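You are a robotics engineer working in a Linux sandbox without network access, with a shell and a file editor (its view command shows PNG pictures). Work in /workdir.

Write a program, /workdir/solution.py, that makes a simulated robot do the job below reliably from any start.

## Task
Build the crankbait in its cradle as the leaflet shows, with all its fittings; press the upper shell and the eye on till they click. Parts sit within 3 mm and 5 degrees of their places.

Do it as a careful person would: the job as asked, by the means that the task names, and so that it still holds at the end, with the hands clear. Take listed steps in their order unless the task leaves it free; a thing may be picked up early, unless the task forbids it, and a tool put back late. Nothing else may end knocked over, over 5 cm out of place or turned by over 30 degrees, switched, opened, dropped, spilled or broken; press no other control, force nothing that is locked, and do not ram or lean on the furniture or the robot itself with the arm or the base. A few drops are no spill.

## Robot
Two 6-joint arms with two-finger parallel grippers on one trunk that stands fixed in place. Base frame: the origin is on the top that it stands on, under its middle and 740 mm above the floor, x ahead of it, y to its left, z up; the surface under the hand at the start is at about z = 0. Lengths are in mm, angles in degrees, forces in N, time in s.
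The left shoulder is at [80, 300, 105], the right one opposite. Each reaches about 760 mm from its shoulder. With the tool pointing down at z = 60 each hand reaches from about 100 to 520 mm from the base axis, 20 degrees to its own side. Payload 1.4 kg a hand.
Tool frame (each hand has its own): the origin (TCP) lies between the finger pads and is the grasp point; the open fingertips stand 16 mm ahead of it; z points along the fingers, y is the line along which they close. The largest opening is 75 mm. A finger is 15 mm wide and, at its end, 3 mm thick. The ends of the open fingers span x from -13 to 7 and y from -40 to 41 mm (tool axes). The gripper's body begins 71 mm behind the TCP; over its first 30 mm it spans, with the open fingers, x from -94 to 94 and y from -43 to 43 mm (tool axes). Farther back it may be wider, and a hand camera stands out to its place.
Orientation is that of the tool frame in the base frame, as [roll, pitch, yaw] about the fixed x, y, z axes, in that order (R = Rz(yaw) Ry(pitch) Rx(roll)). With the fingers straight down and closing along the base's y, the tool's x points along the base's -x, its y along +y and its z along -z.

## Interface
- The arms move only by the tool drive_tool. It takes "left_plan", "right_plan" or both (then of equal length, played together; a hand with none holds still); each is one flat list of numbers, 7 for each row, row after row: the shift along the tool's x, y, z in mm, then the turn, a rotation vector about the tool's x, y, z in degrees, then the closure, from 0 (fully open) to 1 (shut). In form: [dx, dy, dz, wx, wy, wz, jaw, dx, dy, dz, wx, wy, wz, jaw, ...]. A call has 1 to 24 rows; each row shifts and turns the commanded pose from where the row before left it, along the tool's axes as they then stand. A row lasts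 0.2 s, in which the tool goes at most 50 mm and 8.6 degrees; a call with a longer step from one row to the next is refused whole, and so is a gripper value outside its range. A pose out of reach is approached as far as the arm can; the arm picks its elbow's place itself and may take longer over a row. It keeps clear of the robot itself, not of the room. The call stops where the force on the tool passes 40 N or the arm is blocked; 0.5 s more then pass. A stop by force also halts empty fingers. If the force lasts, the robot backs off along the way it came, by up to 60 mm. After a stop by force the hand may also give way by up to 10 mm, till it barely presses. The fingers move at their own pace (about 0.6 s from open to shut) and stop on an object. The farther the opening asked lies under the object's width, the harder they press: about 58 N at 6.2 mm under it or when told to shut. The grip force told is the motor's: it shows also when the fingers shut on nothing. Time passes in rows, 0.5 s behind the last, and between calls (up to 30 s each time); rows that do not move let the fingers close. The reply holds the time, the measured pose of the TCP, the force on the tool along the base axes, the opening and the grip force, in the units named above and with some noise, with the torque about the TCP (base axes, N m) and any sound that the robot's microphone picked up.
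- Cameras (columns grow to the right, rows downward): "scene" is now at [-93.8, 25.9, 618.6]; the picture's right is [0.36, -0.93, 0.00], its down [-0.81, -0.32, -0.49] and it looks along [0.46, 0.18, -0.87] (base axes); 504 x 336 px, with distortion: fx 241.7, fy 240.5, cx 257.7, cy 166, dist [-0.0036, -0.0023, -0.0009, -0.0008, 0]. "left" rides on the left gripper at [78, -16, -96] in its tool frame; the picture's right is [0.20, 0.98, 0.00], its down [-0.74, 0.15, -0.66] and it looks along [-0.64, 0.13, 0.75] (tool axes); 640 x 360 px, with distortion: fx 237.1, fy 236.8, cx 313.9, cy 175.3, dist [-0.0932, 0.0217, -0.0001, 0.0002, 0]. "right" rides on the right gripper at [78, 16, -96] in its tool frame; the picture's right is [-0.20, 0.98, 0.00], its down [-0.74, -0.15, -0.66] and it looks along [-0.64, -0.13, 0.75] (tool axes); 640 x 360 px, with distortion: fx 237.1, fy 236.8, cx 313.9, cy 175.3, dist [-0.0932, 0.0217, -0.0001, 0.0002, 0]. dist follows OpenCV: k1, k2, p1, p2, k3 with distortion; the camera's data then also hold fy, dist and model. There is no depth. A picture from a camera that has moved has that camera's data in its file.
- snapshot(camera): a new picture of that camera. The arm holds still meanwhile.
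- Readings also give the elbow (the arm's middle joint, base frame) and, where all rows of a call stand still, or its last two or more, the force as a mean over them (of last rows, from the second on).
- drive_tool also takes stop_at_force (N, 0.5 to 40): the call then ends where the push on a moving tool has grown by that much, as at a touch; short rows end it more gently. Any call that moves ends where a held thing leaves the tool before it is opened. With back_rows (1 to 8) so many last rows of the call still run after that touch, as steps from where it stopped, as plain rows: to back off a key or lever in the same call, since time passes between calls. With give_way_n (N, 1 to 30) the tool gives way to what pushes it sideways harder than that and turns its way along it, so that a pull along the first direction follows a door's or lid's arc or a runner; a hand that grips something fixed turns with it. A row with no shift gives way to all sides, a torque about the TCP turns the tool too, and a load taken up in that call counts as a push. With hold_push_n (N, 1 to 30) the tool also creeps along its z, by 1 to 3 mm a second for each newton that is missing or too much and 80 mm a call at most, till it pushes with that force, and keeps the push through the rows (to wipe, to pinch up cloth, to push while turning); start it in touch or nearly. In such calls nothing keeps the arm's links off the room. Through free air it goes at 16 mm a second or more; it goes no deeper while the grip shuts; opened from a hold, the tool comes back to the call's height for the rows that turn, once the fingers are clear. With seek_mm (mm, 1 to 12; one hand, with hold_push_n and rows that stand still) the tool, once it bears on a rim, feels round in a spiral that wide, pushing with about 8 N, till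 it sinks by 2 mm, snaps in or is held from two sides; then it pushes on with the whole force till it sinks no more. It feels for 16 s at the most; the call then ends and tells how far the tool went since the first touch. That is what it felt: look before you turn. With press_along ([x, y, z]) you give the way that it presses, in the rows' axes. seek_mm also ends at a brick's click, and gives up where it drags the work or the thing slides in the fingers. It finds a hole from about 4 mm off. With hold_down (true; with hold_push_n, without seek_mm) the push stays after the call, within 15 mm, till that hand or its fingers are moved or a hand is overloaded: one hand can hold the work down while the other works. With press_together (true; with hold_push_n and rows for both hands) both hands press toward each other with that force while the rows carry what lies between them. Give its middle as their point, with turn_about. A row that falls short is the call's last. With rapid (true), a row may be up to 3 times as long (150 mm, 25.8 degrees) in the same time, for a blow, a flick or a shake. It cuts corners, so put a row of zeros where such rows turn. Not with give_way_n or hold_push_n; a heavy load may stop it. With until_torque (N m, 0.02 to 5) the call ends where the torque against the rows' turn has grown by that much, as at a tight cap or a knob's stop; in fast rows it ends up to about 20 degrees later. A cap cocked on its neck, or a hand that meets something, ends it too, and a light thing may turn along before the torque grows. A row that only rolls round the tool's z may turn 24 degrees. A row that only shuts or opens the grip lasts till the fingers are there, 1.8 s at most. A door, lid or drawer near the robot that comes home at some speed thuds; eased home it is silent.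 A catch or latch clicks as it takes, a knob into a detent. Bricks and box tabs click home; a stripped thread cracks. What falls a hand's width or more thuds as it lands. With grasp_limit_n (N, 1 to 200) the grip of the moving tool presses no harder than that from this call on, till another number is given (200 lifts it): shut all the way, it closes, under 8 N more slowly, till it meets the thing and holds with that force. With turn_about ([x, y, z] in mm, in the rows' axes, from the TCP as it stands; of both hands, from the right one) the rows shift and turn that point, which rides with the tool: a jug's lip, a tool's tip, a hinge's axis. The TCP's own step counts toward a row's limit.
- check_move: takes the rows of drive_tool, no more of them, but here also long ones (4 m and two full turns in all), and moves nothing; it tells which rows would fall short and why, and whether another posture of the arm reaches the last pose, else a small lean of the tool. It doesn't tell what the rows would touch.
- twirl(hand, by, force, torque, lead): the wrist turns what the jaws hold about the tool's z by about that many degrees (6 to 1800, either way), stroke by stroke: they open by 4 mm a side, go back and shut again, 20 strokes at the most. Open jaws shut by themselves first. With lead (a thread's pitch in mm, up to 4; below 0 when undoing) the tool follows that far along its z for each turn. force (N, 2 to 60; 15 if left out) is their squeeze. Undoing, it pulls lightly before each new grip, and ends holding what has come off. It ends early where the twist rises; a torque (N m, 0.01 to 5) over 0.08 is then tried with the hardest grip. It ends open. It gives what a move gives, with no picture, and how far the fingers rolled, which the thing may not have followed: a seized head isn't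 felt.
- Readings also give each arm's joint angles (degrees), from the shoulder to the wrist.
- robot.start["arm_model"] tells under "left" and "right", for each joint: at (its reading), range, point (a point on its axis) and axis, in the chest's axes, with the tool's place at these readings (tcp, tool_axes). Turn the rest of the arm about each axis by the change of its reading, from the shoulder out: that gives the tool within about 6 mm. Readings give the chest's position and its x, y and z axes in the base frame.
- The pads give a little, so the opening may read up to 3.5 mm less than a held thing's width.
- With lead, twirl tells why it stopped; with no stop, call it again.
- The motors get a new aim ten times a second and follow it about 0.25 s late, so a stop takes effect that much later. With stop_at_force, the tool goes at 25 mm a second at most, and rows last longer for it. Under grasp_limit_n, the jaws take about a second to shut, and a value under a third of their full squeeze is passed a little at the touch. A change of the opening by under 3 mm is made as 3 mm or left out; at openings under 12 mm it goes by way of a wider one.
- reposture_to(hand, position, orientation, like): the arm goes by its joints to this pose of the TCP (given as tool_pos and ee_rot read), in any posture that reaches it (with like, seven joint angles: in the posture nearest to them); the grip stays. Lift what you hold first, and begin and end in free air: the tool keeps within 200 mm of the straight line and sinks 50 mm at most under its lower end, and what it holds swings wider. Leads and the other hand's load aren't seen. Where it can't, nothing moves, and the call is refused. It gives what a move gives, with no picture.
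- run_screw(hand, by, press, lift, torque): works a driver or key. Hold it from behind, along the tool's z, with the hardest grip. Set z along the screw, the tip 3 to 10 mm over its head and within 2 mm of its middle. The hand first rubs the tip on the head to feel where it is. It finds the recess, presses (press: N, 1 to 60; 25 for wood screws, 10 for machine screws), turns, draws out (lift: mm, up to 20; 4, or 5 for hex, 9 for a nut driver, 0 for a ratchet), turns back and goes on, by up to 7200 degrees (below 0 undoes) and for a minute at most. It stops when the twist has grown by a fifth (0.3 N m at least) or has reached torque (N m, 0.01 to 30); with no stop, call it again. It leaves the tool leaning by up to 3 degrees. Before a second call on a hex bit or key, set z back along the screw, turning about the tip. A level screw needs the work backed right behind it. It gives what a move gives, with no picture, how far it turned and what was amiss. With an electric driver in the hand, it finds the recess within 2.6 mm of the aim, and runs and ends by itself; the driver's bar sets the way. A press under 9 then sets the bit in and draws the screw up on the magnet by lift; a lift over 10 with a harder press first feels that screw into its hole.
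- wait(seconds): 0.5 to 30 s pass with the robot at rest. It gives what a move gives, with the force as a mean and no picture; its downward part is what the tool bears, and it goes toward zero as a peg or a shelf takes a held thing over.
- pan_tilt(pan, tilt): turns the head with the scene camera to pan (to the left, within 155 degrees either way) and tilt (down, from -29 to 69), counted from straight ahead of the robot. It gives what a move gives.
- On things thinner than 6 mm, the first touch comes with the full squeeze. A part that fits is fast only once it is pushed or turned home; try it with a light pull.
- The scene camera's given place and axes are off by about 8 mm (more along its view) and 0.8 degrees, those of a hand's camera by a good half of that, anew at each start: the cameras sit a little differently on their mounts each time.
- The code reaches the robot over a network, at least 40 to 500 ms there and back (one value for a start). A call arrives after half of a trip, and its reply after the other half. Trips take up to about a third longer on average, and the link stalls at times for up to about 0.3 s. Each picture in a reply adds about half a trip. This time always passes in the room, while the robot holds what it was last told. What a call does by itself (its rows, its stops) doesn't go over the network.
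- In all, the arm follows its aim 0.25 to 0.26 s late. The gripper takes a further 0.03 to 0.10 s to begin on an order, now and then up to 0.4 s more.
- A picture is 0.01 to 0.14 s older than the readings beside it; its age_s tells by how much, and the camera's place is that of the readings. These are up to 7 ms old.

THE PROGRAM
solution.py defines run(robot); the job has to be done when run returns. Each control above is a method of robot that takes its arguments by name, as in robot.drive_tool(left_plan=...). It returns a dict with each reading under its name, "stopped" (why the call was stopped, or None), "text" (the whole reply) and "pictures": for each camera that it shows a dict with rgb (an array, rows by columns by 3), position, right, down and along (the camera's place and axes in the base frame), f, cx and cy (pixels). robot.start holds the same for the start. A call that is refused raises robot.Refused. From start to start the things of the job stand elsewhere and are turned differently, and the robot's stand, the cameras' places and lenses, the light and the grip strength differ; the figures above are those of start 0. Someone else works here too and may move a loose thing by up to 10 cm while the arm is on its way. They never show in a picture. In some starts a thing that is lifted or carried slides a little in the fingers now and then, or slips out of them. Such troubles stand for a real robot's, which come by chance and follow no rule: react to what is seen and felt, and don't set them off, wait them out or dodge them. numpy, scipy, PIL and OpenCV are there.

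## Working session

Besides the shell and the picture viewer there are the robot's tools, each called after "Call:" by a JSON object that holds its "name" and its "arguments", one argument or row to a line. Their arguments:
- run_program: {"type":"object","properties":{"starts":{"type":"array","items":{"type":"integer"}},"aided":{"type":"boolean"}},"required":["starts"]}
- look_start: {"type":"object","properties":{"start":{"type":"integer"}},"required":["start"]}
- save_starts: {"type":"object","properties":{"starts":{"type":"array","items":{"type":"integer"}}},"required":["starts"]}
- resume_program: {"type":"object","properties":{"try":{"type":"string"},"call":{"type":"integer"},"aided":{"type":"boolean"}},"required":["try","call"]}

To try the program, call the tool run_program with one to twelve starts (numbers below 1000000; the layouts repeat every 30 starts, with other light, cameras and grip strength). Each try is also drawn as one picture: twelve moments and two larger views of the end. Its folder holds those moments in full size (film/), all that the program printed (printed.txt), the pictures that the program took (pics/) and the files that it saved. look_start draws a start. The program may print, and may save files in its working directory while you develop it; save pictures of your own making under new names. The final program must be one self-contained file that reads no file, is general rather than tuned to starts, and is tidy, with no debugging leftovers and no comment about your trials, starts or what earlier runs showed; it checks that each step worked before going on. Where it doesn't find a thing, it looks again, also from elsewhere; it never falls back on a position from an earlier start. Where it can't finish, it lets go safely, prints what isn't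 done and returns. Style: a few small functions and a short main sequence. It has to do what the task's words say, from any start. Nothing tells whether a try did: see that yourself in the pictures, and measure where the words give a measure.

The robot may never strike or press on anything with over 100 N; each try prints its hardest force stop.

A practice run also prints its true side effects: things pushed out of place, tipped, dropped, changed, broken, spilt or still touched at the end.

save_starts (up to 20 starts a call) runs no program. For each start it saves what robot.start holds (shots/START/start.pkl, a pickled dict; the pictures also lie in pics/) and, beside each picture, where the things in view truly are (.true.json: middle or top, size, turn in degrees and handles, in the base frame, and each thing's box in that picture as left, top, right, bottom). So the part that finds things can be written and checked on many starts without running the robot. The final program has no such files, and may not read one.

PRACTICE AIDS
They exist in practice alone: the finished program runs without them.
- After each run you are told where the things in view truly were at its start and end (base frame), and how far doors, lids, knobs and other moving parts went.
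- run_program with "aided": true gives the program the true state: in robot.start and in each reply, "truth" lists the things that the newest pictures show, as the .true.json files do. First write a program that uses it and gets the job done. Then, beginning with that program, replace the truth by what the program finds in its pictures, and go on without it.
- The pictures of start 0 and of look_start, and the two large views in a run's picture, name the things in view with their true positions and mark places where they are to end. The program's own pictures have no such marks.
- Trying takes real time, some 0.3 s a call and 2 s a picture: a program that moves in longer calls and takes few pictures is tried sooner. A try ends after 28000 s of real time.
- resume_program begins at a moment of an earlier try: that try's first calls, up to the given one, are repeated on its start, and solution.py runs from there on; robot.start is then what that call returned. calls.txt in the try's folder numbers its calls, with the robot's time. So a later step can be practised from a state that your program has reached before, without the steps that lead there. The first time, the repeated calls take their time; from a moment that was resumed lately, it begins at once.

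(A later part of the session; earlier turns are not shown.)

```bash
cd /workdir && for s in 38 46; do echo == $s; python lv.py 026_start$s 0 900 c | grep -n " eye " | head -24 | cut -c1-200; done
```

```text
== 38
460:#443 eye refit<pick<advance l tip [ 337.5 -130.9   66.7] o24.0 F-1.2 b fit [ 340.  -127.9   18. ] y57.5 t0.0 s0.00 n0 true [354, -128, 22] y-92 t0
464:#447 eye view<examine<find l tip [ 301.1 -132.4   81. ] o24.0 F1.3 b fit [ 339.  -127.5   23.4] y57.8 t2.4 s0.95 n96 true [354, -128, 22] y-92 t0
466:#449 eye view<examine<find l tip [ 349.1 -141.1   72.8] o24.0 F0.1 b fit [ 340.1 -128.4   17.2] y56.5 t2.4 s0.86 n102 true [354, -128, 22] y-92 t0
469:#452 eye refit<pick<advance l tip [ 349.6 -131.1   66.5] o24.0 F1.2 b fit [ 340.3 -128.4   20.2] y-169.1 t2.8 s0.90 n57 true [354, -128, 22] y-92 t0
473:#456 eye refit<pick<advance l tip [ 345.7 -127.6   42.5] o24.0 F-0.8 b fit [ 340.5 -127.2   23.5] y-169.0 t1.3 s0.97 n96 true [354, -128, 22] y-92 t0
482:#465 eye view<examine<find l tip [ 302.4 -130.2   74. ] o12.0 F0.1 b fit [ 339.  -127.3   26.1] y-169.9 t1.8 s0.96 n96 true [354, -128, 22] y-92 t0
484:#467 eye view<examine<find l tip [ 347.  -138.1   74.3] o12.0 F-0.6 b fit [ 340.  -128.1   17.6] y-169.1 t2.4 s0.84 n102 true [354, -128, 22] y-92 t0
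487:#470 eye refit<pick<advance l tip [ 349.  -130.    70.1] o24.0 F-1.4 b fit [ 340.4 -128.4   19.7] y-170.8 t1.0 s0.83 n74 true [354, -128, 22] y-92 t0
490:#473 eye refit<pick<advance l tip [ 347.4 -129.    46.2] o24.0 F-0.7 b fit [ 341.  -127.4   24.7] y-171.1 t3.5 s0.33 n96 true [354, -128, 22] y-92 t0
493:#476 eye view<examine<find l tip [ 302.4 -147.1   84.6] o24.0 F-0.7 b fit [ 339.1 -127.9   24.1] y-169.3 t3.6 s0.92 n96 true [354, -128, 22] y-92 t0
495:#478 eye view<examine<find l tip [ 346.5 -139.    76.4] o24.0 F0.7 b fit [ 340.2 -128.2   17.5] y-169.3 t2.5 s0.84 n102 true [354, -128, 22] y-92 t0
498:#481 eye refit<pick<advance l tip [ 336.1 -137.1   71.7] o24.0 F0.9 b fit [ 340.2 -128.2   17.5] y55.7 t2.5 s0.00 n0 true [354, -128, 22] y-92 t0
501:#484 eye view<examine<find l tip [284.6 -58.8  64.2] o24.0 F1.1 cb fit [ 340.8 -128.1   18.4] y54.0 t4.4 s0.98 n96 true [354, -128, 22] y-92 t0
505:#488 eye view<examine<find r tip [ 339.4 -120.1   89.1] o55.0 F1.0 cb fit [ 340.5 -128.1   18.8] y54.1 t1.1 s0.94 n96 true [354, -128, 22] y-92 t0
509:#492 eye refit<pick<advance l tip [ 344.3 -131.5   72.6] o24.0 F1.5 b fit [ 340.9 -129.2   16.4] y-68.2 t0.8 s0.87 n102 true [354, -128, 22] y-92 t0
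511:#494 eye refit<pick<advance l tip [ 339.8 -133.    41.6] o24.0 F-0.1 b fit [ 342.  -130.7   15.2] y-68.2 t1.7 s0.82 n102 true [354, -128, 22] y-92 t0
513:#496 eye refit<pick<advance l tip [ 343.9 -132.2   38.6] o24.0 F0.5 b fit [ 341.8 -130.9   15.2] y-68.2 t0.8 s0.82 n102 true [354, -128, 22] y-92 t0
516:#499 eye pick<advance<advance l tip [ 342.7 -133.5   20.4] o10.7 F0.4 b 
518:#501 eye track<pick<advance l tip [ 345.4 -137.3   65.1] o10.7 F-0.8 b fit [ 344.6 -134.7   61. ] y-68.6 t7.3 s0.91 n64 true [357, -132, 67] y-92 t1
520:#503 eye track<hover<insert l tip [390.8 251.4  77.2] o10.7 F0.7 cbu fit [391.8 253.7  72.4] y-102.1 t1.1 s0.86 n67 true [406, 258, 78] y-126 t2
523:#506 eye watch<line_up<work_in l tip [382.1 249.2  47.2] o10.7 F-0.2 cu 
525:#508 eye watch<line_up<work_in l tip [382.1 250.7  46.5] o10.7 F-0.4 cu 
527:#510 eye watch<line_up<work_in l tip [382.8 251.3  47.2] o10.7 F0.0 cu 
530:#513 eye watch<work_in<g l tip [383.3 251.5  41. ] o10.7 F0.8 cu 
== 46
503:#486 eye refit<pick<advance l tip [ 381.8 -176.5   68. ] o24.1 F-0.1 cb fit [ 375.4 -176.8   18. ] y-174.6 t0.0 s0.44 n96 true [366, -185, 22] y-90 t0
509:#492 eye view<examine<find r tip [ 385.4 -204.2   78.7] o54.8 F0.1 b fit [ 373.1 -177.7   18.7] y4.8 t84.0 s0.06 n106 true [366, -185, 22] y-90 t0
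511:#494 eye view<examine<find r tip [ 367.7 -185.3   76.7] o54.8 F0.6 cbu fit [ 372.  -180.4   24.4] y-131.3 t91.4 s0.91 n70 true [366, -185, 22] y-90 t0
513:#496 eye view<examine<find r tip [ 365.4 -170.9   82.8] o54.8 F-1.4 b fit [ 373.5 -179.9   22.6] y60.0 t82.5 s0.65 n106 true [366, -185, 22] y-90 t0
518:#501 eye refit<pick<advance l tip [ 380.7 -177.6   70.6] o24.1 F-0.3 cb fit [ 376.6 -175.9   24.8] y178.3 t3.8 s0.32 n88 true [366, -185, 22] y-90 t0
524:#507 eye view<examine<find r tip [ 385.  -204.5   78.9] o54.8 F1.4 b fit [ 371.2 -176.9   18. ] y0.0 t90.0 s0.00 n0 true [366, -185, 22] y-90 t0
526:#509 eye view<examine<find r tip [ 367.2 -184.6   77. ] o54.8 F0.1 cbu fit [ 372.6 -178.2   22.5] y-145.1 t92.6 s0.90 n70 true [366, -185, 22] y-90 t0
528:#511 eye view<examine<find r tip [ 367.2 -168.7   80.4] o54.8 F-0.3 b fit [ 371.7 -178.2   24.3] y-153.0 t103.2 s0.92 n74 true [366, -185, 22] y-90 t0
532:#515 eye refit<pick<advance l tip [ 380.  -177.5   67.4] o24.1 F0.8 b fit [ 373.  -173.6   28.6] y-86.5 t97.7 s0.51 n106 true [366, -185, 22] y-90 t0
534:#517 eye refit<pick<advance l tip [ 379.  -173.2   44.4] o24.1 F0.1 b fit [ 373.6 -172.6   28.9] y-82.1 t93.0 s0.48 n85 true [366, -185, 22] y-90 t0
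541:#524 eye view<examine<find l tip [ 314.8 -104.6   70.8] o11.8 F-1.4 cb fit [ 371.1 -171.7   36.7] y-179.2 t96.8 s0.75 n74 true [367, -189, 22] y-90 t0
546:#529 eye view<examine<find r tip [ 379.1 -167.3   90.2] o54.8 F0.5 cb fit [ 373.  -180.6   25.1] y176.3 t105.0 s0.62 n74 true [367, -189, 22] y-90 t0
549:#532 eye refit<pick<advance r tip [ 374.  -178.8   59.6] o23.7 F-0.1 b fit [ 376.6 -179.8   21.6] y-49.6 t1.3 s0.99 n96 true [367, -189, 22] y-90 t0
551:#534 eye refit<pick<advance r tip [ 373.7 -179.2   41.8] o23.7 F-0.7 b fit [ 376.4 -179.7   21.4] y-50.0 t2.6 s0.97 n96 true [367, -189, 22] y-90 t0
555:#538 eye pick<advance<advance r tip [ 375.5 -177.6   24.6] o10.4 F0.8 b 
557:#540 eye track<pick<advance r tip [ 377.1 -177.3   59.4] o10.4 F0.0 b fit [ 378.6 -178.9   56.1] y-49.9 t2.6 s0.87 n56 true [370, -188, 57] y-90 t3
559:#542 eye track<set_down<g r tip [191.1   0.9  24.7] o10.4 F-0.3 bu fit [193.6   1.3  20.4] y0.2 t3.3 s0.73 n53 true [189, -3, 22] y-41 t5
561:#544 eye track<set_down<g r tip [188.7  -0.1   7.1] o10.4 F-0.6 cbu fit [187.6   1.    7.2] y0.9 t27.6 s0.76 n62 true [186, -3, 4] y-40 t5
568:#550 eye view<examine<find r tip [213.2  -6.   55.9] o22.6 F0.1 cbu fit [191.9  -1.4  15.1] y-81.5 t92.6 s0.05 n106 true [186, -3, 4] y-40 t0
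570:#552 eye view<examine<find r tip [194.   -7.7  64. ] o22.6 F0.7 cu fit [194.4  -3.7   3.4] y131.8 t88.5 s0.71 n70 true [186, -3, 4] y-40 t0
572:#554 eye view<examine<find r tip [181.6  -3.1  65.6] o22.6 F-0.9 bu fit [194.3  -2.8   3.2] y126.0 t82.3 s0.53 n106 true [186, -3, 4] y-40 t0
576:#558 eye refit<pick<advance l tip [195.   -2.6  48.5] o24.1 F-0.1 cb fit [191.6   1.    0. ] y46.7 t0.0 s0.89 n96 true [186, -3, 4] y-40 t0
578:#560 eye refit<pick<advance l tip [190.7  -2.4  23.4] o24.1 F-1.2 b fit [191.9   0.8   0. ] y46.4 t0.0 s0.90 n96 true [186, -3, 4] y-40 t0
582:#564 eye pick<advance<advance l tip [189.8  -0.7   2.8] o10.4 F0.1 b 
```

```bash
cd /workdir && cat src/i_find.py
```

```text
# ---------------------------------------------------------------- finding the things

GRID = np.stack(np.mgrid[-150:750:2, -750:850:2], -1)
WORK = ((GRID > (30, -700)) & (GRID < (570, 690))).all(-1)
# How far a part may seem to be from its seat (sideways, in height, in tilt and in yaw), and the least score there.
LEEWAY = {LOWER: (2, 1.6, 3, 3, .5), WEIGHT: (2.5, 4, 20, 1, .8), RATTLE: (2.5, 4, 20, 1, .8),
          HANGER: (1.4, 1.6, 7, 5, .62), LIP: (2.4, 1.8, 4.5, 4.5, .5), FIN: (1.8, 1.3, 3, 4, .5),
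          UPPER: (2.5, 3.8, 3, 3, .42), EYE: (3, 4.8, 28, 1, .45)}


def from_above(picture, colour=COLOURS[0]):
    """Where on the grid, at the boards' height, a picture shows a colour or anything at all."""
    if picture.above is None:
        hue, points = picture.hues().copy(), np.dstack([GRID, np.full(WORK.shape, 12)])
        for shape, T, _ in picture.screens[:2]:
            for solid in shape.solids:
                cv2.fillConvexPoly(hue, cv2.convexHull(picture.pixels(moved(T, solid)).astype(np.int32)), (np.nan,) * 2)
        hue[[0, -1]] = hue[:, [0, -1]] = np.nan
        hue = np.nan_to_num(sample(hue, np.array([picture.pixels(row) for row in points])), nan=99)
        near = norm(points - picture.eye, axis=2) < 560
        picture.above = [np.packbits(near & within(hue, each), 1) for each in COLOURS]
    return np.unpackbits(picture.above[COLOURS.index(colour)], 1) > 0


def depth_in(mask):
    return 2 * np.minimum(cv2.distanceTransform(mask.astype(np.uint8), cv2.DIST_L2, 5), 1000)


def chart(bench):
    """Maps the clutter, once as it must be kept off and once with room to spare.

    All that is neither mat nor known rises steeply, and the leaflet leans back from its long foot.
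    """
    shown, mat, wood = masks = np.zeros((3, *WORK.shape), bool)
    for picture in bench.pictures:
        masks |= [from_above(picture, colour) for colour in COLOURS[:3]]
    bench.explained = bench.explained | (grown(bench.solid()[::2, ::2], 6) > 0)
    odd = ~(mat | wood | bench.explained)
    heights = np.minimum(3 * depth_in(odd), np.where(shown, 130, 70))
    foot = (cv2.blur(np.float32(odd), (61, 3)) > .8) & (GRID[..., 0] > 410)
    leaflet = cv2.dilate(np.uint8(np.maximum.accumulate(foot)), np.ones((5, 81)))
    bench.boards = grown(depth_in(wood & ~mat), 1) > 3
    shell_board = bench.boards & (grown(bench.solid([bench.board])[::2, ::2], 4) < 0)
    heights = np.maximum(heights, np.minimum(5.5 * np.cumsum(leaflet, 0), 380))
    bench.clutter = np.maximum([.8 * heights - 20, heights], np.where(shell_board, [[[10]], [[18]]], -1))
    bench.clutter = np.float32(bench.clutter).repeat(2, 1).repeat(2, 2)


def station(bench, part=None):
    """The zone that belongs to this job, or to a part of it; other work may lie farther along the table."""
    zone = WORK & (GRID[..., 1] > 80 - bench.arms[1].links.fence)
    if bench.cradle.known:
        zone &= GRID[..., 1] < bench.cradle.T[1, 3] + 540
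    if part and part.small and not part.grip and bench.board.known:
        zone &= norm(GRID - bench.board.T[:2, 3], axis=2) < 320
    return zone


def sharp(picture):
    return from_above(picture) & (norm(GRID - picture.eye[:2], axis=2) < 270)


def survey(bench, zone, pictures=()):
    """Looks from above at every spot of a zone that the pictures lack, and gives the new ones as they come."""
    unseen = zone & ~np.any([sharp(picture) for picture in pictures], axis=0)
    for arm in sorted(bench.arms, key=lambda arm: arm.parked):
        while (gaps := depth_in(unseen) * (GRID[..., 1] * arm.links.points[0, 1] > -5000)).max() > 14:
            point = GRID[np.unravel_index(gaps.argmax(), gaps.shape)]
            unseen &= norm(GRID - point, axis=2) > 40
            with contextlib.suppress(Trouble):
                picture = view(bench, np.r_[point, 0], 300, [arm])
                unseen &= ~sharp(picture)
                yield picture


def stencils(shape, yaw):
    """Two filters that average over a shape's outline from above, and over a band around it."""
    solids = [moved(turn(z=yaw), solid - shape.middle)[:, 1::-1] / 2 for solid in shape.solids + shape.supports]
    half = int(abs(np.vstack(solids)).max()) + 9
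    inside = np.zeros((2 * half + 1,) * 2, np.float32)
    for solid in solids:
        cv2.fillConvexPoly(inside, cv2.convexHull((solid + half + .5).astype(np.int32)), 1)
    around = grown(inside, 8) - grown(inside, 4)
    return inside / inside.sum(), around / around.sum()


def clues(bench, thing, pictures):
    """Where the pictures show a patch of a thing's colour and size on bare ground: points and yaws, best first."""
    others = [part for part in bench.parts if part is not thing and thing.host and not (part.placed and part.shell)]
    area = np.s_[50:400, 10:760]
    allowed = ((station(bench, thing) if thing.host else WORK) & (grown(bench.solid(others)[::2, ::2], 2) < 0))[area]
    cradle = (bench.solid([bench.cradle], thing)[::2, ::2][area] > 0) & (thing.shape.colour is not GREY)
    like, bare, total = np.zeros((3, *allowed.shape), np.float32)
    for picture in pictures:
        shown, mat, wood, patch = (from_above(picture, colour)[area] for colour in (*COLOURS[:3], thing.shape.colour))
        weight = shown / (((GRID[area] - picture.eye[:2]) ** 2 @ [1, 1]) / 200 ** 2 + 1) ** 2
        like += weight * patch
        bare += weight * ((mat | wood | cradle) & ~patch)
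        total += weight
    like, bare = like / (total + .01), (bare + .005) / (total + .01)
    yaws = [0] if thing.round else range(0, 180, 15)
    answers = np.array([cv2.filter2D(like, -1, inside) * cv2.filter2D(bare, -1, around) ** (4 if thing.small else 2)
                        for yaw in yaws for inside, around in [stencils(thing.shape, yaw)]])
    top = cv2.GaussianBlur(answers.max(0), (0, 0), 1)
    peaks = np.argwhere((top > .03) & (top == cv2.dilate(top, np.ones((9 if thing.small else 41,) * 2))) & allowed)
    return [(np.r_[GRID[area][i, j], 12], yaws[answers[:, i, j].argmax()])
            for i, j in sorted(peaks, key=lambda k: -top[tuple(k)])]


def stances(thing, yaw, uneven):
    """The ways in which a thing may lie at about a yaw, in one list for each side that it may rest on."""
    if thing.round:
        return [[at()], [turn(z=yaw) @ turn(y=90) for yaw in range(0, 180, 30)]]
    flat, askew = [(0, 0)], [(0, 0), (14, 0), (-14, 0), (0, 7), (0, -7)]
    sides = {LOWER: [askew], UPPER: [askew], LIP: [flat, [(90, 0)]], FIN: [askew if uneven else flat],
             HANGER: [flat, [(40, 0), (-40, 0)]][:1 + uneven]}.get(thing.shape, [flat])
    return [[turn(z=yaw + quarter + off) @ turn(*tilt) for quarter in range(0, 360, 90 if thing.shape is BOARD else 180)
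             for off in (-6, 0, 6) for tilt in tilts] for tilts in sides]


def lying(thing, stance, floor, eye, point):
    """A thing's pose when it lies in a stance on the floor, behind a point as seen from an eye."""
    T = stance @ at(*-thing.shape.middle)
    rise = -moved(T, thing.shape.corners)[:, 2].min()
    for z in np.arange(40., -1, -2):
        middle = eye + (point - eye) * (z + rise - eye[2]) / (point[2] - eye[2])
        if floor[cells(middle)] > z - 1.5:
            break
    return at(*middle) @ T


def match(bench, thing, pictures, point, yaw):
    """The fits of a thing about a point, in the two pictures that show it best, unless another part is known there."""
    floor = bench.floor(thing) if isinstance(thing, Part) else np.zeros(CELLS)
    outline = moved(at(*point, yaw), 1.2 * (thing.shape.corners - thing.shape.middle))
    pictures = sorted(pictures, key=lambda picture: -picture.shows(outline).mean() ** 3 / norm(point - picture.eye))
    sigmas, reach = ((8, 8, 6, 3, 3, 12), 14) if thing.small else ((15, 15, 10, 8, 8, 8), 16)
    uneven = int(np.ptp(floor[cells(outline)]) > 8)
    fits = [locate(picture, thing.shape, [lying(thing, stance, floor, picture.eye, point) for stance in side], sigmas, reach)
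            for picture in pictures[:2] for side in stances(thing, yaw, uneven)]
    others = [other.middle for other in bench.parts if other.known and other.small and other is not thing]
    return [found for found in fits if found.score > thing.shape.sure
            and not (thing.small and any(norm(moved(found.T, thing.shape.middle) - other) < 9 for other in others))]


def spot(bench, thing, pictures, tries=2):
    """The fits of a thing anywhere in the pictures."""
    return [found for clue in clues(bench, thing, pictures)[:tries] for found in match(bench, thing, pictures, *clue)]


def sightings(bench, part, picture):
    """The poses that a picture allows for a part: near the one it had or, if it is loose, elsewhere."""
    fits = [locate(picture, part.shape, [part.T], (5, 5, 5, 6, 6, 8), 16)]
    if best(fits).score < .9:
        fits += match(bench, part, [picture], part.middle, yaw_of(part.T))
        if best(fits).score < .62:
            fits += spot(bench, part, [picture])
    return [found for found in fits if found.score > max(part.shape.sure, best(fits).score - .25)]


def confirm(picture, part, first):
    """How well a picture from another side bears out a fit."""
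    cov = 2 * first.cov + spread(.7, .7, .7, .5, .5, .5)
    found = locate(picture, part.shape, [first.T], cov, 20 if part.small else 12)
    change = unstep(inv(first.T) @ found.T)
    found.score = np.sqrt(found.score * first.score) - change @ np.linalg.solve(cov, change) / 500
    return found


def examine(bench, part):
    """Fixes a loose part's pose from two sides; false if it is not in sight there."""
    eyes, fits, blank = [], [], 0
    while len(eyes) < 5 and blank < 2 + bool(fits):
        aim = part.middle
        picture = view(bench, aim, 150 if part.small else 210, shun=eyes[-2:])
        found = best(confirm(picture, part, first) for first in fits)
        if found.score > (.65 if part.slug or part.shape is HANGER else .5):
            part.put(found.T)
            return True
        eyes.append(picture.eye)
        new = sightings(bench, part, picture)
        fits, blank = [first for first in fits[-4:] if first.score > .55] + new, blank + (not new)
        if fits:
            part.put(best(fits).T)
        if norm(part.middle - aim) > 50:
            fits = []
    return False


def seated(bench, part):
    """Whether two or more slanting views together show a part in its seat."""
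    eyes, views = [part.middle + UP], []
    while len(views) < 3 and len(eyes) < 6:
        picture = view(bench, part.middle, 150 if part.small else 210, shun=eyes)
        eyes.append(picture.eye)
        if not bench.oriented:
            check_cradle(bench, picture.arm)
            continue
        views.append((picture, part.shape))
        if len(views) > 1:
            found = fit(views, part.goal, spread(1.5, 1.5, 2, 4, 4, 3))
            turned = inv(part.goal) @ found.T
            miss = moved(turned, part.shape.middle) - part.shape.middle
            off = [norm(miss[:2]), abs(miss[2]), tilt_of(turned), 0 if part.round else abs(yaw_of(turned))]
            if np.less(off, LEEWAY[part.whole][:4]).all() and found.score > LEEWAY[part.whole][4]:
                return True
    return False


def candidates(bench, part):
    """Poses in which to look for a part: the one it had, then those that a new survey shows."""
    if part.known:
        yield part.T
    part.forget()
    bench.pictures = []
    take_stock(bench)
    if part.on_board is not None and bench.board.known and not part.grip:
        yield bench.board.T @ part.on_board
    fits = [best(match(bench, part, bench.pictures, *clue)) for clue in clues(bench, part, bench.pictures)[:6]]
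    yield from [found.T for found in sorted(fits, key=lambda found: -found.score)[:3] if found.score]


def find(bench, part):
    """Makes sure where a part lies, and how."""
    for T in candidates(bench, part):
        part.put(T)
        if examine(bench, part):
            return chart(bench)
    for other in bench.parts:
        if other.whole is part.whole and other.anchor is None:
            other.forget()
    part.doubt()
    raise Trouble(f'the {part.name} is not to be found')


def level_off(bench, part):
    """If a part seems to rest flat on something, takes that to be exactly so."""
    T, middle, floor = part.T, part.middle, bench.floor(part)
    axis = T[:3, abs(T[2, :3]).argmax()]
    askew = np.degrees(np.cross(axis * np.sign(axis[2]), UP))
    T = at(*middle) @ turn(*askew) @ at(*-middle) @ T
    foot = moved(T, part.shape.corners)[:, 2].min()
    under = np.r_[0, np.maximum(floor[cells(middle + level(circle(0, 0, 12, 12), 0))] - .3, 0).round()]
    rest = under[abs(under - foot).argmin()]
    even = norm(askew) < (9 if part.round or part.shape is LIP else 3)
    part.flat = False
    if even and abs(rest - foot) < (6 if part.slug or part.shell else 3.5):
        part.put(at(z=rest - foot) @ T)
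        part.flat = not part.shell


def landmark(bench, thing, pictures):
    """Looks for the cradle or the board in the pictures, and marks it if a closer look bears it out."""
    bare = .7 if bench.parts[0].anchor is thing else 1
    for clue in clues(bench, thing, pictures)[:2]:
        found = best(match(bench, thing, pictures, *clue))
        if found.score > .6 * bare:
            picture = view(bench, moved(found.T, thing.shape.middle), 250)
            found = best(spot(bench, thing, [picture]))
            if found.score > .75 * bare and (thing is bench.cradle
                                             or locate(picture, RINGS, [found.T], [1] * 6, 1).score > .6):
                bench.mark(thing, at(*found.T[:2, 3], 0, yaw_of(found.T)))
                bench.stage(picture, picture.arm)
                return bench.sight(picture.arm, picture, thing)
    return False


def find_cradle(bench):
    """Finds the cradle anew; the shells in it are then to be checked."""
    shells = [part for part in bench.parts if part.shell and part.placed]
    for part in shells:
        part.doubt()
        part.placed = part is not shells[-1]
    middle = WORK & (abs(GRID[..., 1]) < 200) & (abs(GRID[..., 0] - 330) < 80)
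    for picture in itertools.chain(survey(bench, middle), survey(bench, station(bench))):
        if landmark(bench, bench.cradle, [picture]):
            return
    raise Trouble('the cradle is not to be found')


def check_cradle(bench, arm):
    """Makes sure that the cradle stands where it stood."""
    view(bench, bench.cradle.middle, 250, [arm])
    if not bench.cradle.seen:
        if bench.surveyed:
            find_cradle(bench)
        raise Trouble('the cradle has been moved')


def take_stock(bench):
    """Looks over the whole table, and finds the board if it is not where it was."""
    pictures, going_on, board_seen = bench.pictures, bool(bench.pictures), False
    for _ in range(2):
        for picture in survey(bench, station(bench), pictures):
            pictures.append(picture)
            board_seen |= bench.board.seen
            if going_on:
                chart(bench)
        board_seen = board_seen or landmark(bench, bench.board, pictures)
        if board_seen:
            bench.arms[1].links.fence = max(FENCE, 330 - bench.board.T[1, 3])
    for picture in pictures:
        picture.camera, picture.above = picture.arm.pose(picture.q) @ picture.arm.mount, None
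    chart(bench)


def learn_errors(bench):
    """Learns the arms' errors afresh from how the cradle shows; the first arm looks again in case it was moved."""
    for arm in bench.arms:
        bench.errors.fade(arm.slots, 0, Errors.ARM)
    bench.board.forget()
    find_cradle(bench)
    first, second = sorted(bench.arms, key=lambda arm: arm.parked)
    bench.pictures = []
    for arm, distance in [(first, 300), (first, 170), (second, 300), (second, 220), (second, 170), (first, 220)]:
        with contextlib.suppress(Trouble):
            shun = [picture.eye for picture in bench.pictures[-1:]]
            bench.pictures.append(view(bench, bench.cradle.middle, distance, [arm], shun))
        if not bench.cradle.seen:
            check_cradle(bench, arm)
        chart(bench)


def get_bearings(bench):
    """Learns the arms' errors, then where everything lies."""
    bench.surveyed = False
    chart(bench)
    learn_errors(bench)
    take_stock(bench)
    for part in sorted(bench.parts, key=lambda part: (part.on_board is None, part.small)):
        if part.grip:
            continue
        if part.on_board is not None and bench.board.known:
            part.anchor, part.offset, part.flat = bench.board, part.on_board, True
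        elif (found := best(spot(bench, part, bench.pictures, 3 if part.small else 1))).score:
            part.put(found.T)
    chart(bench)
    bench.surveyed = True
```

```bash
cd /workdir && python lv.py 026_start38 443 496 vp >/dev/null; cp v/a.png v/b.png; python lv.py 026_start46 486 560 vp > /dev/null; cat src/b_shape.py src/d_fit.py
```

```text
# ---------------------------------------------------------------- shapes

def level(outline, z):
    return np.c_[np.array(outline, float), np.full(len(outline), z)]


def closed(outline, z):
    return level([*outline, outline[0]], z)


def prism(outline, low, high):
    return np.vstack([level(outline, low), level(outline, high)])


def box(x0, x1, y0, y1):
    return [(x0, y0), (x1, y0), (x1, y1), (x0, y1)]


def circle(x, y, radius, n=16):
    a = np.arange(n) * 2 * np.pi / n
    return np.c_[x + radius * np.cos(a), y + radius * np.sin(a)]


def lathe(*rings):
    return np.vstack([level(circle(0, 0, radius, 24), z) for radius, z in rings])


def along(starts, ends, gap):
    """Points about a gap apart on the given segments, with their directions."""
    count = np.maximum(1, np.round(norm(ends - starts, axis=1) / gap)).astype(int)
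    k = np.repeat(np.arange(len(count)), count)
    part = (np.arange(len(k)) - (np.cumsum(count) - count)[k] + .5) / count[k]
    return starts[k] + part[:, None] * (ends - starts)[k], unit(ends - starts)[k]


class Shape:
    """Convex solids, and lines drawn on them.

    A tint is the change of colour across an edge, from the inside outward or
    from the left of a line to its right; all zero if it may be any. Supports
    are further solids whose own edges are not looked for. Loose and sunk are the
    shapes that show of it on the table and in its seat.
    """
    blur, least, sure, mirror = 1, 15, .45, False

    def __init__(self, colour, solids, tint=None, lines=(), gap=1., supports=()):
        self.solids, self.supports = [np.array(s, float) for s in solids], list(supports)
        self.faces = [np.unique(ConvexHull(s).equations.round(6), axis=0) for s in self.solids]
        self.balls = [(s.mean(0), norm(s - s.mean(0), axis=1).max()) for s in self.solids]
        self.colour, self.tint, self.gap, self.loose, self.sunk = colour, tint, gap, self, self
        self.kind = 'steel' if self.blur > 1 else 'brass' if colour is BRASS else 'plain'
        self.bleed = .55 if colour in (GREY, BRASS) and gap < 1 else .15
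        inner = np.vstack([s.mean(0) + k * (s - s.mean(0)) for s in self.supports[:1] or self.solids for k in (.75, .45)])
        self.inner = inner[::len(inner) // 50 + 1]
        self.corners = np.vstack(self.solids + self.supports)
        self.middle, self.marks = (self.corners.min(0) + self.corners.max(0)) / 2, []
        for line, line_tint in lines:
            points, ways = along(line[:-1], line[1:], gap)
            self.marks.append((points, ways, np.tile(line_tint, (len(points), 1))))

    def hides(self, eye, points, margin=0., short=.6):
        """Which of the points have this shape between them and the eye."""
        hidden, rays = np.zeros(len(points), bool), points - eye
        length = norm(rays, axis=1)
        for faces, (centre, radius) in zip(self.faces, self.balls):
            toward = centre - eye
            near = toward @ toward - (rays @ toward / length) ** 2 < (radius + 2 * abs(margin)) ** 2
            if near.any():
                rate = rays[near] @ faces[:, :3].T + 1e-9
                meet = (margin - faces[:, 3] - faces[:, :3] @ eye) / rate
                enter, leave = np.where(rate < 0, meet, 0).max(1), np.where(rate > 0, meet, np.inf).min(1)
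                hidden[near] |= enter < np.minimum(leave, 1 - short / length[near])
        return hidden

    def facing(self, up):
        return self

    def edges(self, eye):
        """Points, directions and tints of the edges that show from the eye."""
        found = [(p[k], w[k], t[k]) for p, w, t in self.marks for k in [~self.hides(eye, p)]]
        for solid in self.solids if self.tint is not None else ():
            ahead = unit(solid.mean(0) - eye)
            side = unit(np.cross(ahead, [.31, .53, .79]))
            flat = (solid - eye) @ np.c_[side, np.cross(side, ahead)] / ((solid - eye) @ ahead)[:, None]
            rim = solid[cv2.convexHull(flat.astype(np.float32), returnPoints=False).ravel()]
            points, ways = along(rim, np.roll(rim, -1, 0), self.gap)
            outside = points + .3 * unit(np.cross(points - eye, ways))
            k = ~self.hides(eye, outside, short=-1000)
            found.append((points[k], ways[k], np.tile(self.tint, (k.sum(), 1))))
        return [np.vstack(column) for column in zip(*found)]


class Steel(Shape):
    """A polished solid: its sides mirror the ground, and only what faces up shows grey, with a soft edge."""
    blur = 2

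    def facing(self, up):
        heights = self.corners @ up
        return Shape(self.colour, [self.corners[heights > heights.max() - 4]], self.tint, gap=self.gap)

# ---------------------------------------------------------------- fitting shapes to pictures

GLARE = 5


class Picture:
    """A picture, where its camera stood, and what stands in the way in it."""

    def __init__(self, data, camera=None, cast=(0, 0)):
        self.rgb = data['rgb']
        self.focal = np.array([data['f'], data.get('fy', data['f'])])
        self.centre = np.array([data['cx'], data['cy']])
        self.lens = np.array(data.get('dist', np.zeros(5)), float)
        self.size = np.array(self.rgb.shape[1::-1])
        told = frame([data['right'], data['down'], data['along']], data['position'])
        self.camera = told if camera is None else camera
        self.cast, self.screens, self.above = cast, [], None

    @functools.lru_cache(2)
    def hues(self):
        """Each pixel's colour, counted from the cast: the colour in which its camera shows the mat."""
        red, green, blue = cv2.split(np.log(cv2.GaussianBlur(np.float32(self.rgb), (0, 0), .7) + 8))
        hue = cv2.merge([red - green, blue - green]) - np.float32(self.cast)
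        hue[self.rgb[..., 1] > 238] = GLARE
        return hue

    @functools.lru_cache(4)
    def image(self, kind, soft=0):
        """The image to look for edges in: softened by so much, or else in linear light.

        Steel is told by its hue alone, and brass gets its colour back where it glares.
        """
        image = np.float32(self.rgb)
        if kind == 'steel':
            image[:] = np.interp(self.hues()[..., 1:], (0, .2), (180, 220))
        elif kind == 'brass':
            glare = grown(np.interp(image[..., 1], (225, 242), (0, 1)), 1)
            image[..., 2] *= cv2.GaussianBlur(1 - glare, (0, 0), .7)
        return cv2.GaussianBlur(image, (0, 0), soft) if soft else cv2.pow(image / 255, 2.2)

    def likeness(self, shape, T, shifts=np.zeros((1, 2))):
        """The share of a shape that has its colour, at each shift. A tipped mirror has any, unless seen edge-on."""
        points = moved(T, shape.facing(T[2, :3]).inner)
        uv = self.pixels(points[self.shows(points, but=shape)])
        if shape.mirror and tilt_of(T) > 25:
            return np.full(len(shifts), float(unit(self.eye - T[:3, 3]) @ T[:3, 2] > .6))
        if shape.colour is None or len(uv) < 5:
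            return np.ones(len(shifts))
        return within(sample(self.hues(), uv[:, None] + shifts), shape.colour).mean(0)

    @property
    def eye(self):
        return self.camera[:3, 3]

    def pixels(self, points):
        p = moved(inv(self.camera), points)
        depth = np.maximum(p[..., 2], 1e-3)
        x, y = np.clip(p[..., 0] / depth, -3, 3), np.clip(p[..., 1] / depth, -3, 3)
        k1, k2, p1, p2, _ = self.lens
        r = x * x + y * y
        grow = 1 + k1 * r + k2 * r * r
        return np.stack([x * grow + 2 * p1 * x * y + p2 * (r + 2 * x * x),
                         y * grow + 2 * p2 * x * y + p1 * (r + 2 * y * y)], -1) * self.focal + self.centre

    def rays(self, pixels):
        K = np.diag([*self.focal, 1.])
        K[:2, 2] = self.centre
        flat = cv2.undistortPointsIter(np.array(pixels, float).reshape(-1, 1, 2), K, self.lens,
                                       None, None, (3, 30, 1e-6))[:, 0]
        return unit(np.c_[flat, np.ones(len(flat))] @ self.camera[:3, :3].T)

    def on_level(self, pixels, z):
        rays = self.rays(pixels)
        return self.eye + rays * (z - self.eye[2]) / np.minimum(rays[:, 2:], -1e-3)

    def shows(self, points, but=None, border=4):
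        """Which points are in the frame and behind none of the screens."""
        uv = self.pixels(points)
        seen = ((uv > border) & (uv < self.size - 1 - border)).all(1)
        for shape, T, margin in self.screens:
            if shape is not but:
                seen &= ~shape.hides(moved(inv(T), self.eye), moved(inv(T), points), margin)
        return seen

    def edges(self, shape, T):
        """A shape's visible edges: their points on it, pixels, normals and tints."""
        points, ways, tints = shape.facing(T[2, :3]).edges(moved(inv(T), self.eye))
        k = self.shows(moved(T, points), but=shape)
        uv = self.pixels(moved(T, points[k]))
        way = unit(self.pixels(moved(T, points[k] + .1 * ways[k])) - uv)
        return points[k], uv, np.c_[-way[:, 1], way[:, 0]], tints[k]


def within(hue, colour):
    """Which hues are of a colour; glare passes for that of a metal."""
    glare = (colour in (GREY, BRASS)) & (abs(hue[..., 1] - GLARE) < 3)
    return (cv2.inRange(hue, *np.transpose(colour)) > 0) | glare


def grown(image, radius):
    return cv2.dilate(image, cv2.getStructuringElement(cv2.MORPH_ELLIPSE, (2 * radius + 1,) * 2))


def sample(image, uv, how=cv2.INTER_LINEAR):
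    return cv2.remap(image, np.ascontiguousarray(uv, np.float32), None, how, borderMode=cv2.BORDER_REPLICATE)


def contrast(slope, tints):
    """The strength of colour slopes (edge, place, colour) of the kind that the tints ask."""
    strength, free = (slope @ np.float32(unit(tints))[..., None])[..., 0], ~tints.any(1)
    strength[free] = np.sqrt(slope[free] ** 2 @ np.ones(3, np.float32))
    return strength


def find_edges(image, uv, normals, tints, reach):
    """How far along each normal the edge truly lies, and how much to trust that."""
    s = np.arange(-reach - 3, reach + 3.01, .25)
    line = uv[:, None] + s[:, None] * normals[:, None]
    aside = normals[:, None, ::-1] * [.6, -.6]
    light = sum(sample(image, line + k * aside, cv2.INTER_CUBIC) for k in (-1, 0, 1)) / 3
    shade = np.maximum(light, 1e-6) ** (1 / 2.2) * 255
    strength = contrast(4 * gaussian_filter1d(shade, 2, axis=1, order=1), tints)
    peak = (strength >= np.roll(strength, 1, 1)) & (strength >= np.roll(strength, -1, 1)) & (abs(s) <= reach)
    rank = np.sqrt(np.maximum(strength, 0)) * np.exp(-.7 * (s / reach) ** 2) * peak
    k, rows = rank.argmax(1), np.arange(len(uv))
    slope = gaussian_filter1d(light, 2, axis=1, order=1)
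    inside = shade[rows, np.maximum(k - 8, 0)] + 10
    kind = np.where(tints.any(1)[:, None], tints / inside ** 1.2, slope[rows, k])
    slope = np.maximum(np.einsum('ijk,ik->ij', slope, kind), 0) + 1e-15
    offset = s[k]
    for _ in range(4):
        weight = slope * np.exp(-.5 * (s - offset[:, None]) ** 2)
        offset = weight @ s / weight.sum(1)
    trust = np.clip((strength[rows, k] - 2.5) / 8, 0, 1) * peak[rows, k] * (abs(offset - s[k]) < 1)
    glare = ((shade.min(2) > 250) & (abs(s - offset[:, None]) < 2)).any(1)
    return offset, trust * np.where(glare, .45, 1)


class Fit:
    """A pose, the share of the edges that bear it out, and how well it is known."""

    def __init__(self, T, score=0., count=0, cov=None):
        self.T, self.score, self.count, self.cov = T, score, count, cov


def best(fits):
    return max(fits, key=lambda found: found.score, default=Fit(None))


def spread(*sigmas):
    return np.diag(np.square(np.array(sigmas, float)))


def upright(T, *sigmas):
    """A spread along the base's axes, told in the axes of a pose."""
    R = block_diag(T[:3, :3], T[:3, :3])
    return R.T @ spread(*sigmas) @ R


def fit(views, T, cov, reaches=(4, 3, 2, 1.5), prior=None):
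    """Moves a pose till its shape's edges lie on those in the views (picture, shape).

    One more unknown for each view takes up that all edges may seem a little too far out.
    """
    prior = T if prior is None else prior
    blur, bleeds = views[0][1].blur, np.eye(len(views))
    firmness = np.linalg.inv(block_diag(cov, views[0][1].bleed ** 2 * bleeds))
    for reach in reaches:
        J, miss, trust = [np.zeros((0, len(firmness)))], [[]], [[]]
        for (picture, shape), bleed in zip(views, bleeds):
            points, uv, normals, tints = picture.edges(shape, T)
            if len(points):
                offset, weight = find_edges(picture.image(shape.kind), uv, normals, tints, reach + blur - 1)
                nudged = picture.pixels(moved(T, points[:, None] + .01 * np.eye(3)))
                pull = np.einsum('ijk,ik->ij', nudged - uv[:, None], normals) / .01
                J.append(np.c_[pull, np.radians(np.cross(points, pull)), np.tile(bleed, (len(uv), 1))])
                miss.append(offset)
                trust.append(weight)
        J, miss, trust = np.vstack(J), np.concatenate(miss), np.concatenate(trust)
        off, change = np.r_[unstep(inv(prior) @ T), 0 * bleeds[0]], np.zeros(len(firmness))
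        for width in blur * np.geomspace(reach, max(.3, reach / 5), 5):
            weight = trust / (1 + ((miss - J @ change) / width) ** 2) ** 2 / (.4 * blur ** 2) ** 2
            H = J.T @ (weight[:, None] * J) + firmness
            change = np.linalg.solve(H, J.T @ (weight * miss) - firmness @ off)
        T = T @ step(change[:6])
    agree = np.minimum(1, 2 * trust) * np.exp(-((miss - J @ change) / (.8 * blur)) ** 4)
    colour = min(1, 6 / blur ** 2 * max(picture.likeness(shape, T)[0] for picture, shape in views))
    return Fit(T, colour * agree.sum() / max(len(agree), views[0][1].least), len(agree), np.linalg.inv(H)[:6, :6])


def slide(picture, shape, T, reach):
    """The best shift of a shape across the picture, up to a reach in pixels: (score, pose)."""
    points, uv, normals, tints = picture.edges(shape, T)
    if len(points) < 10:
        return 0., T
    k = np.linspace(0, len(points) - 1, min(len(points), 120)).astype(int)
    uv, normals, tints = uv[k], normals[k], tints[k]
    stride = 1 if reach < 16 else 2
    s = np.arange(-reach, reach + 1, stride)
    shifts = np.stack(np.meshgrid(s, s), -1).reshape(-1, 2)
    soft = picture.image(shape.kind, .5 + .6 * stride)
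    outer, inner = (sample(soft, np.float32(uv + side * normals)[:, None] + np.float32(shifts)) for side in (1, -1))
    score = np.tanh(contrast(outer - inner, tints) / 14).mean(0) - .05 * (shifts ** 2).sum(1) / reach ** 2
    score += .8 * np.minimum(picture.likeness(shape, T, shifts), .25)
    a, b = picture.rays([uv.mean(0), uv.mean(0) + shifts[score.argmax()]])
    return score.max(), at(*picture.eye) @ turn(*np.degrees(np.cross(a, b))) @ at(*-picture.eye) @ T


def locate(picture, shape, guesses, cov, reach=12, keep=3):
    """The best fit of a shape near any of the guessed poses, with a spread in its own axes or sigmas in the base's."""
    slid = sorted(((*slide(picture, shape, T, reach), T) for T in guesses), key=lambda s: -s[0])
    fits = [(fit([(picture, shape)], T, cov if np.ndim(cov) == 2 else upright(guess, *cov), (6, 4, 3, 2, 1.5), guess), guess)
            for _, T, guess in slid[:keep]]
    return best([Fit(guesses[0], cov=np.eye(6)), *(found for found, guess in fits if found.T[2, :3] @ guess[2, :3] > .93)])
```

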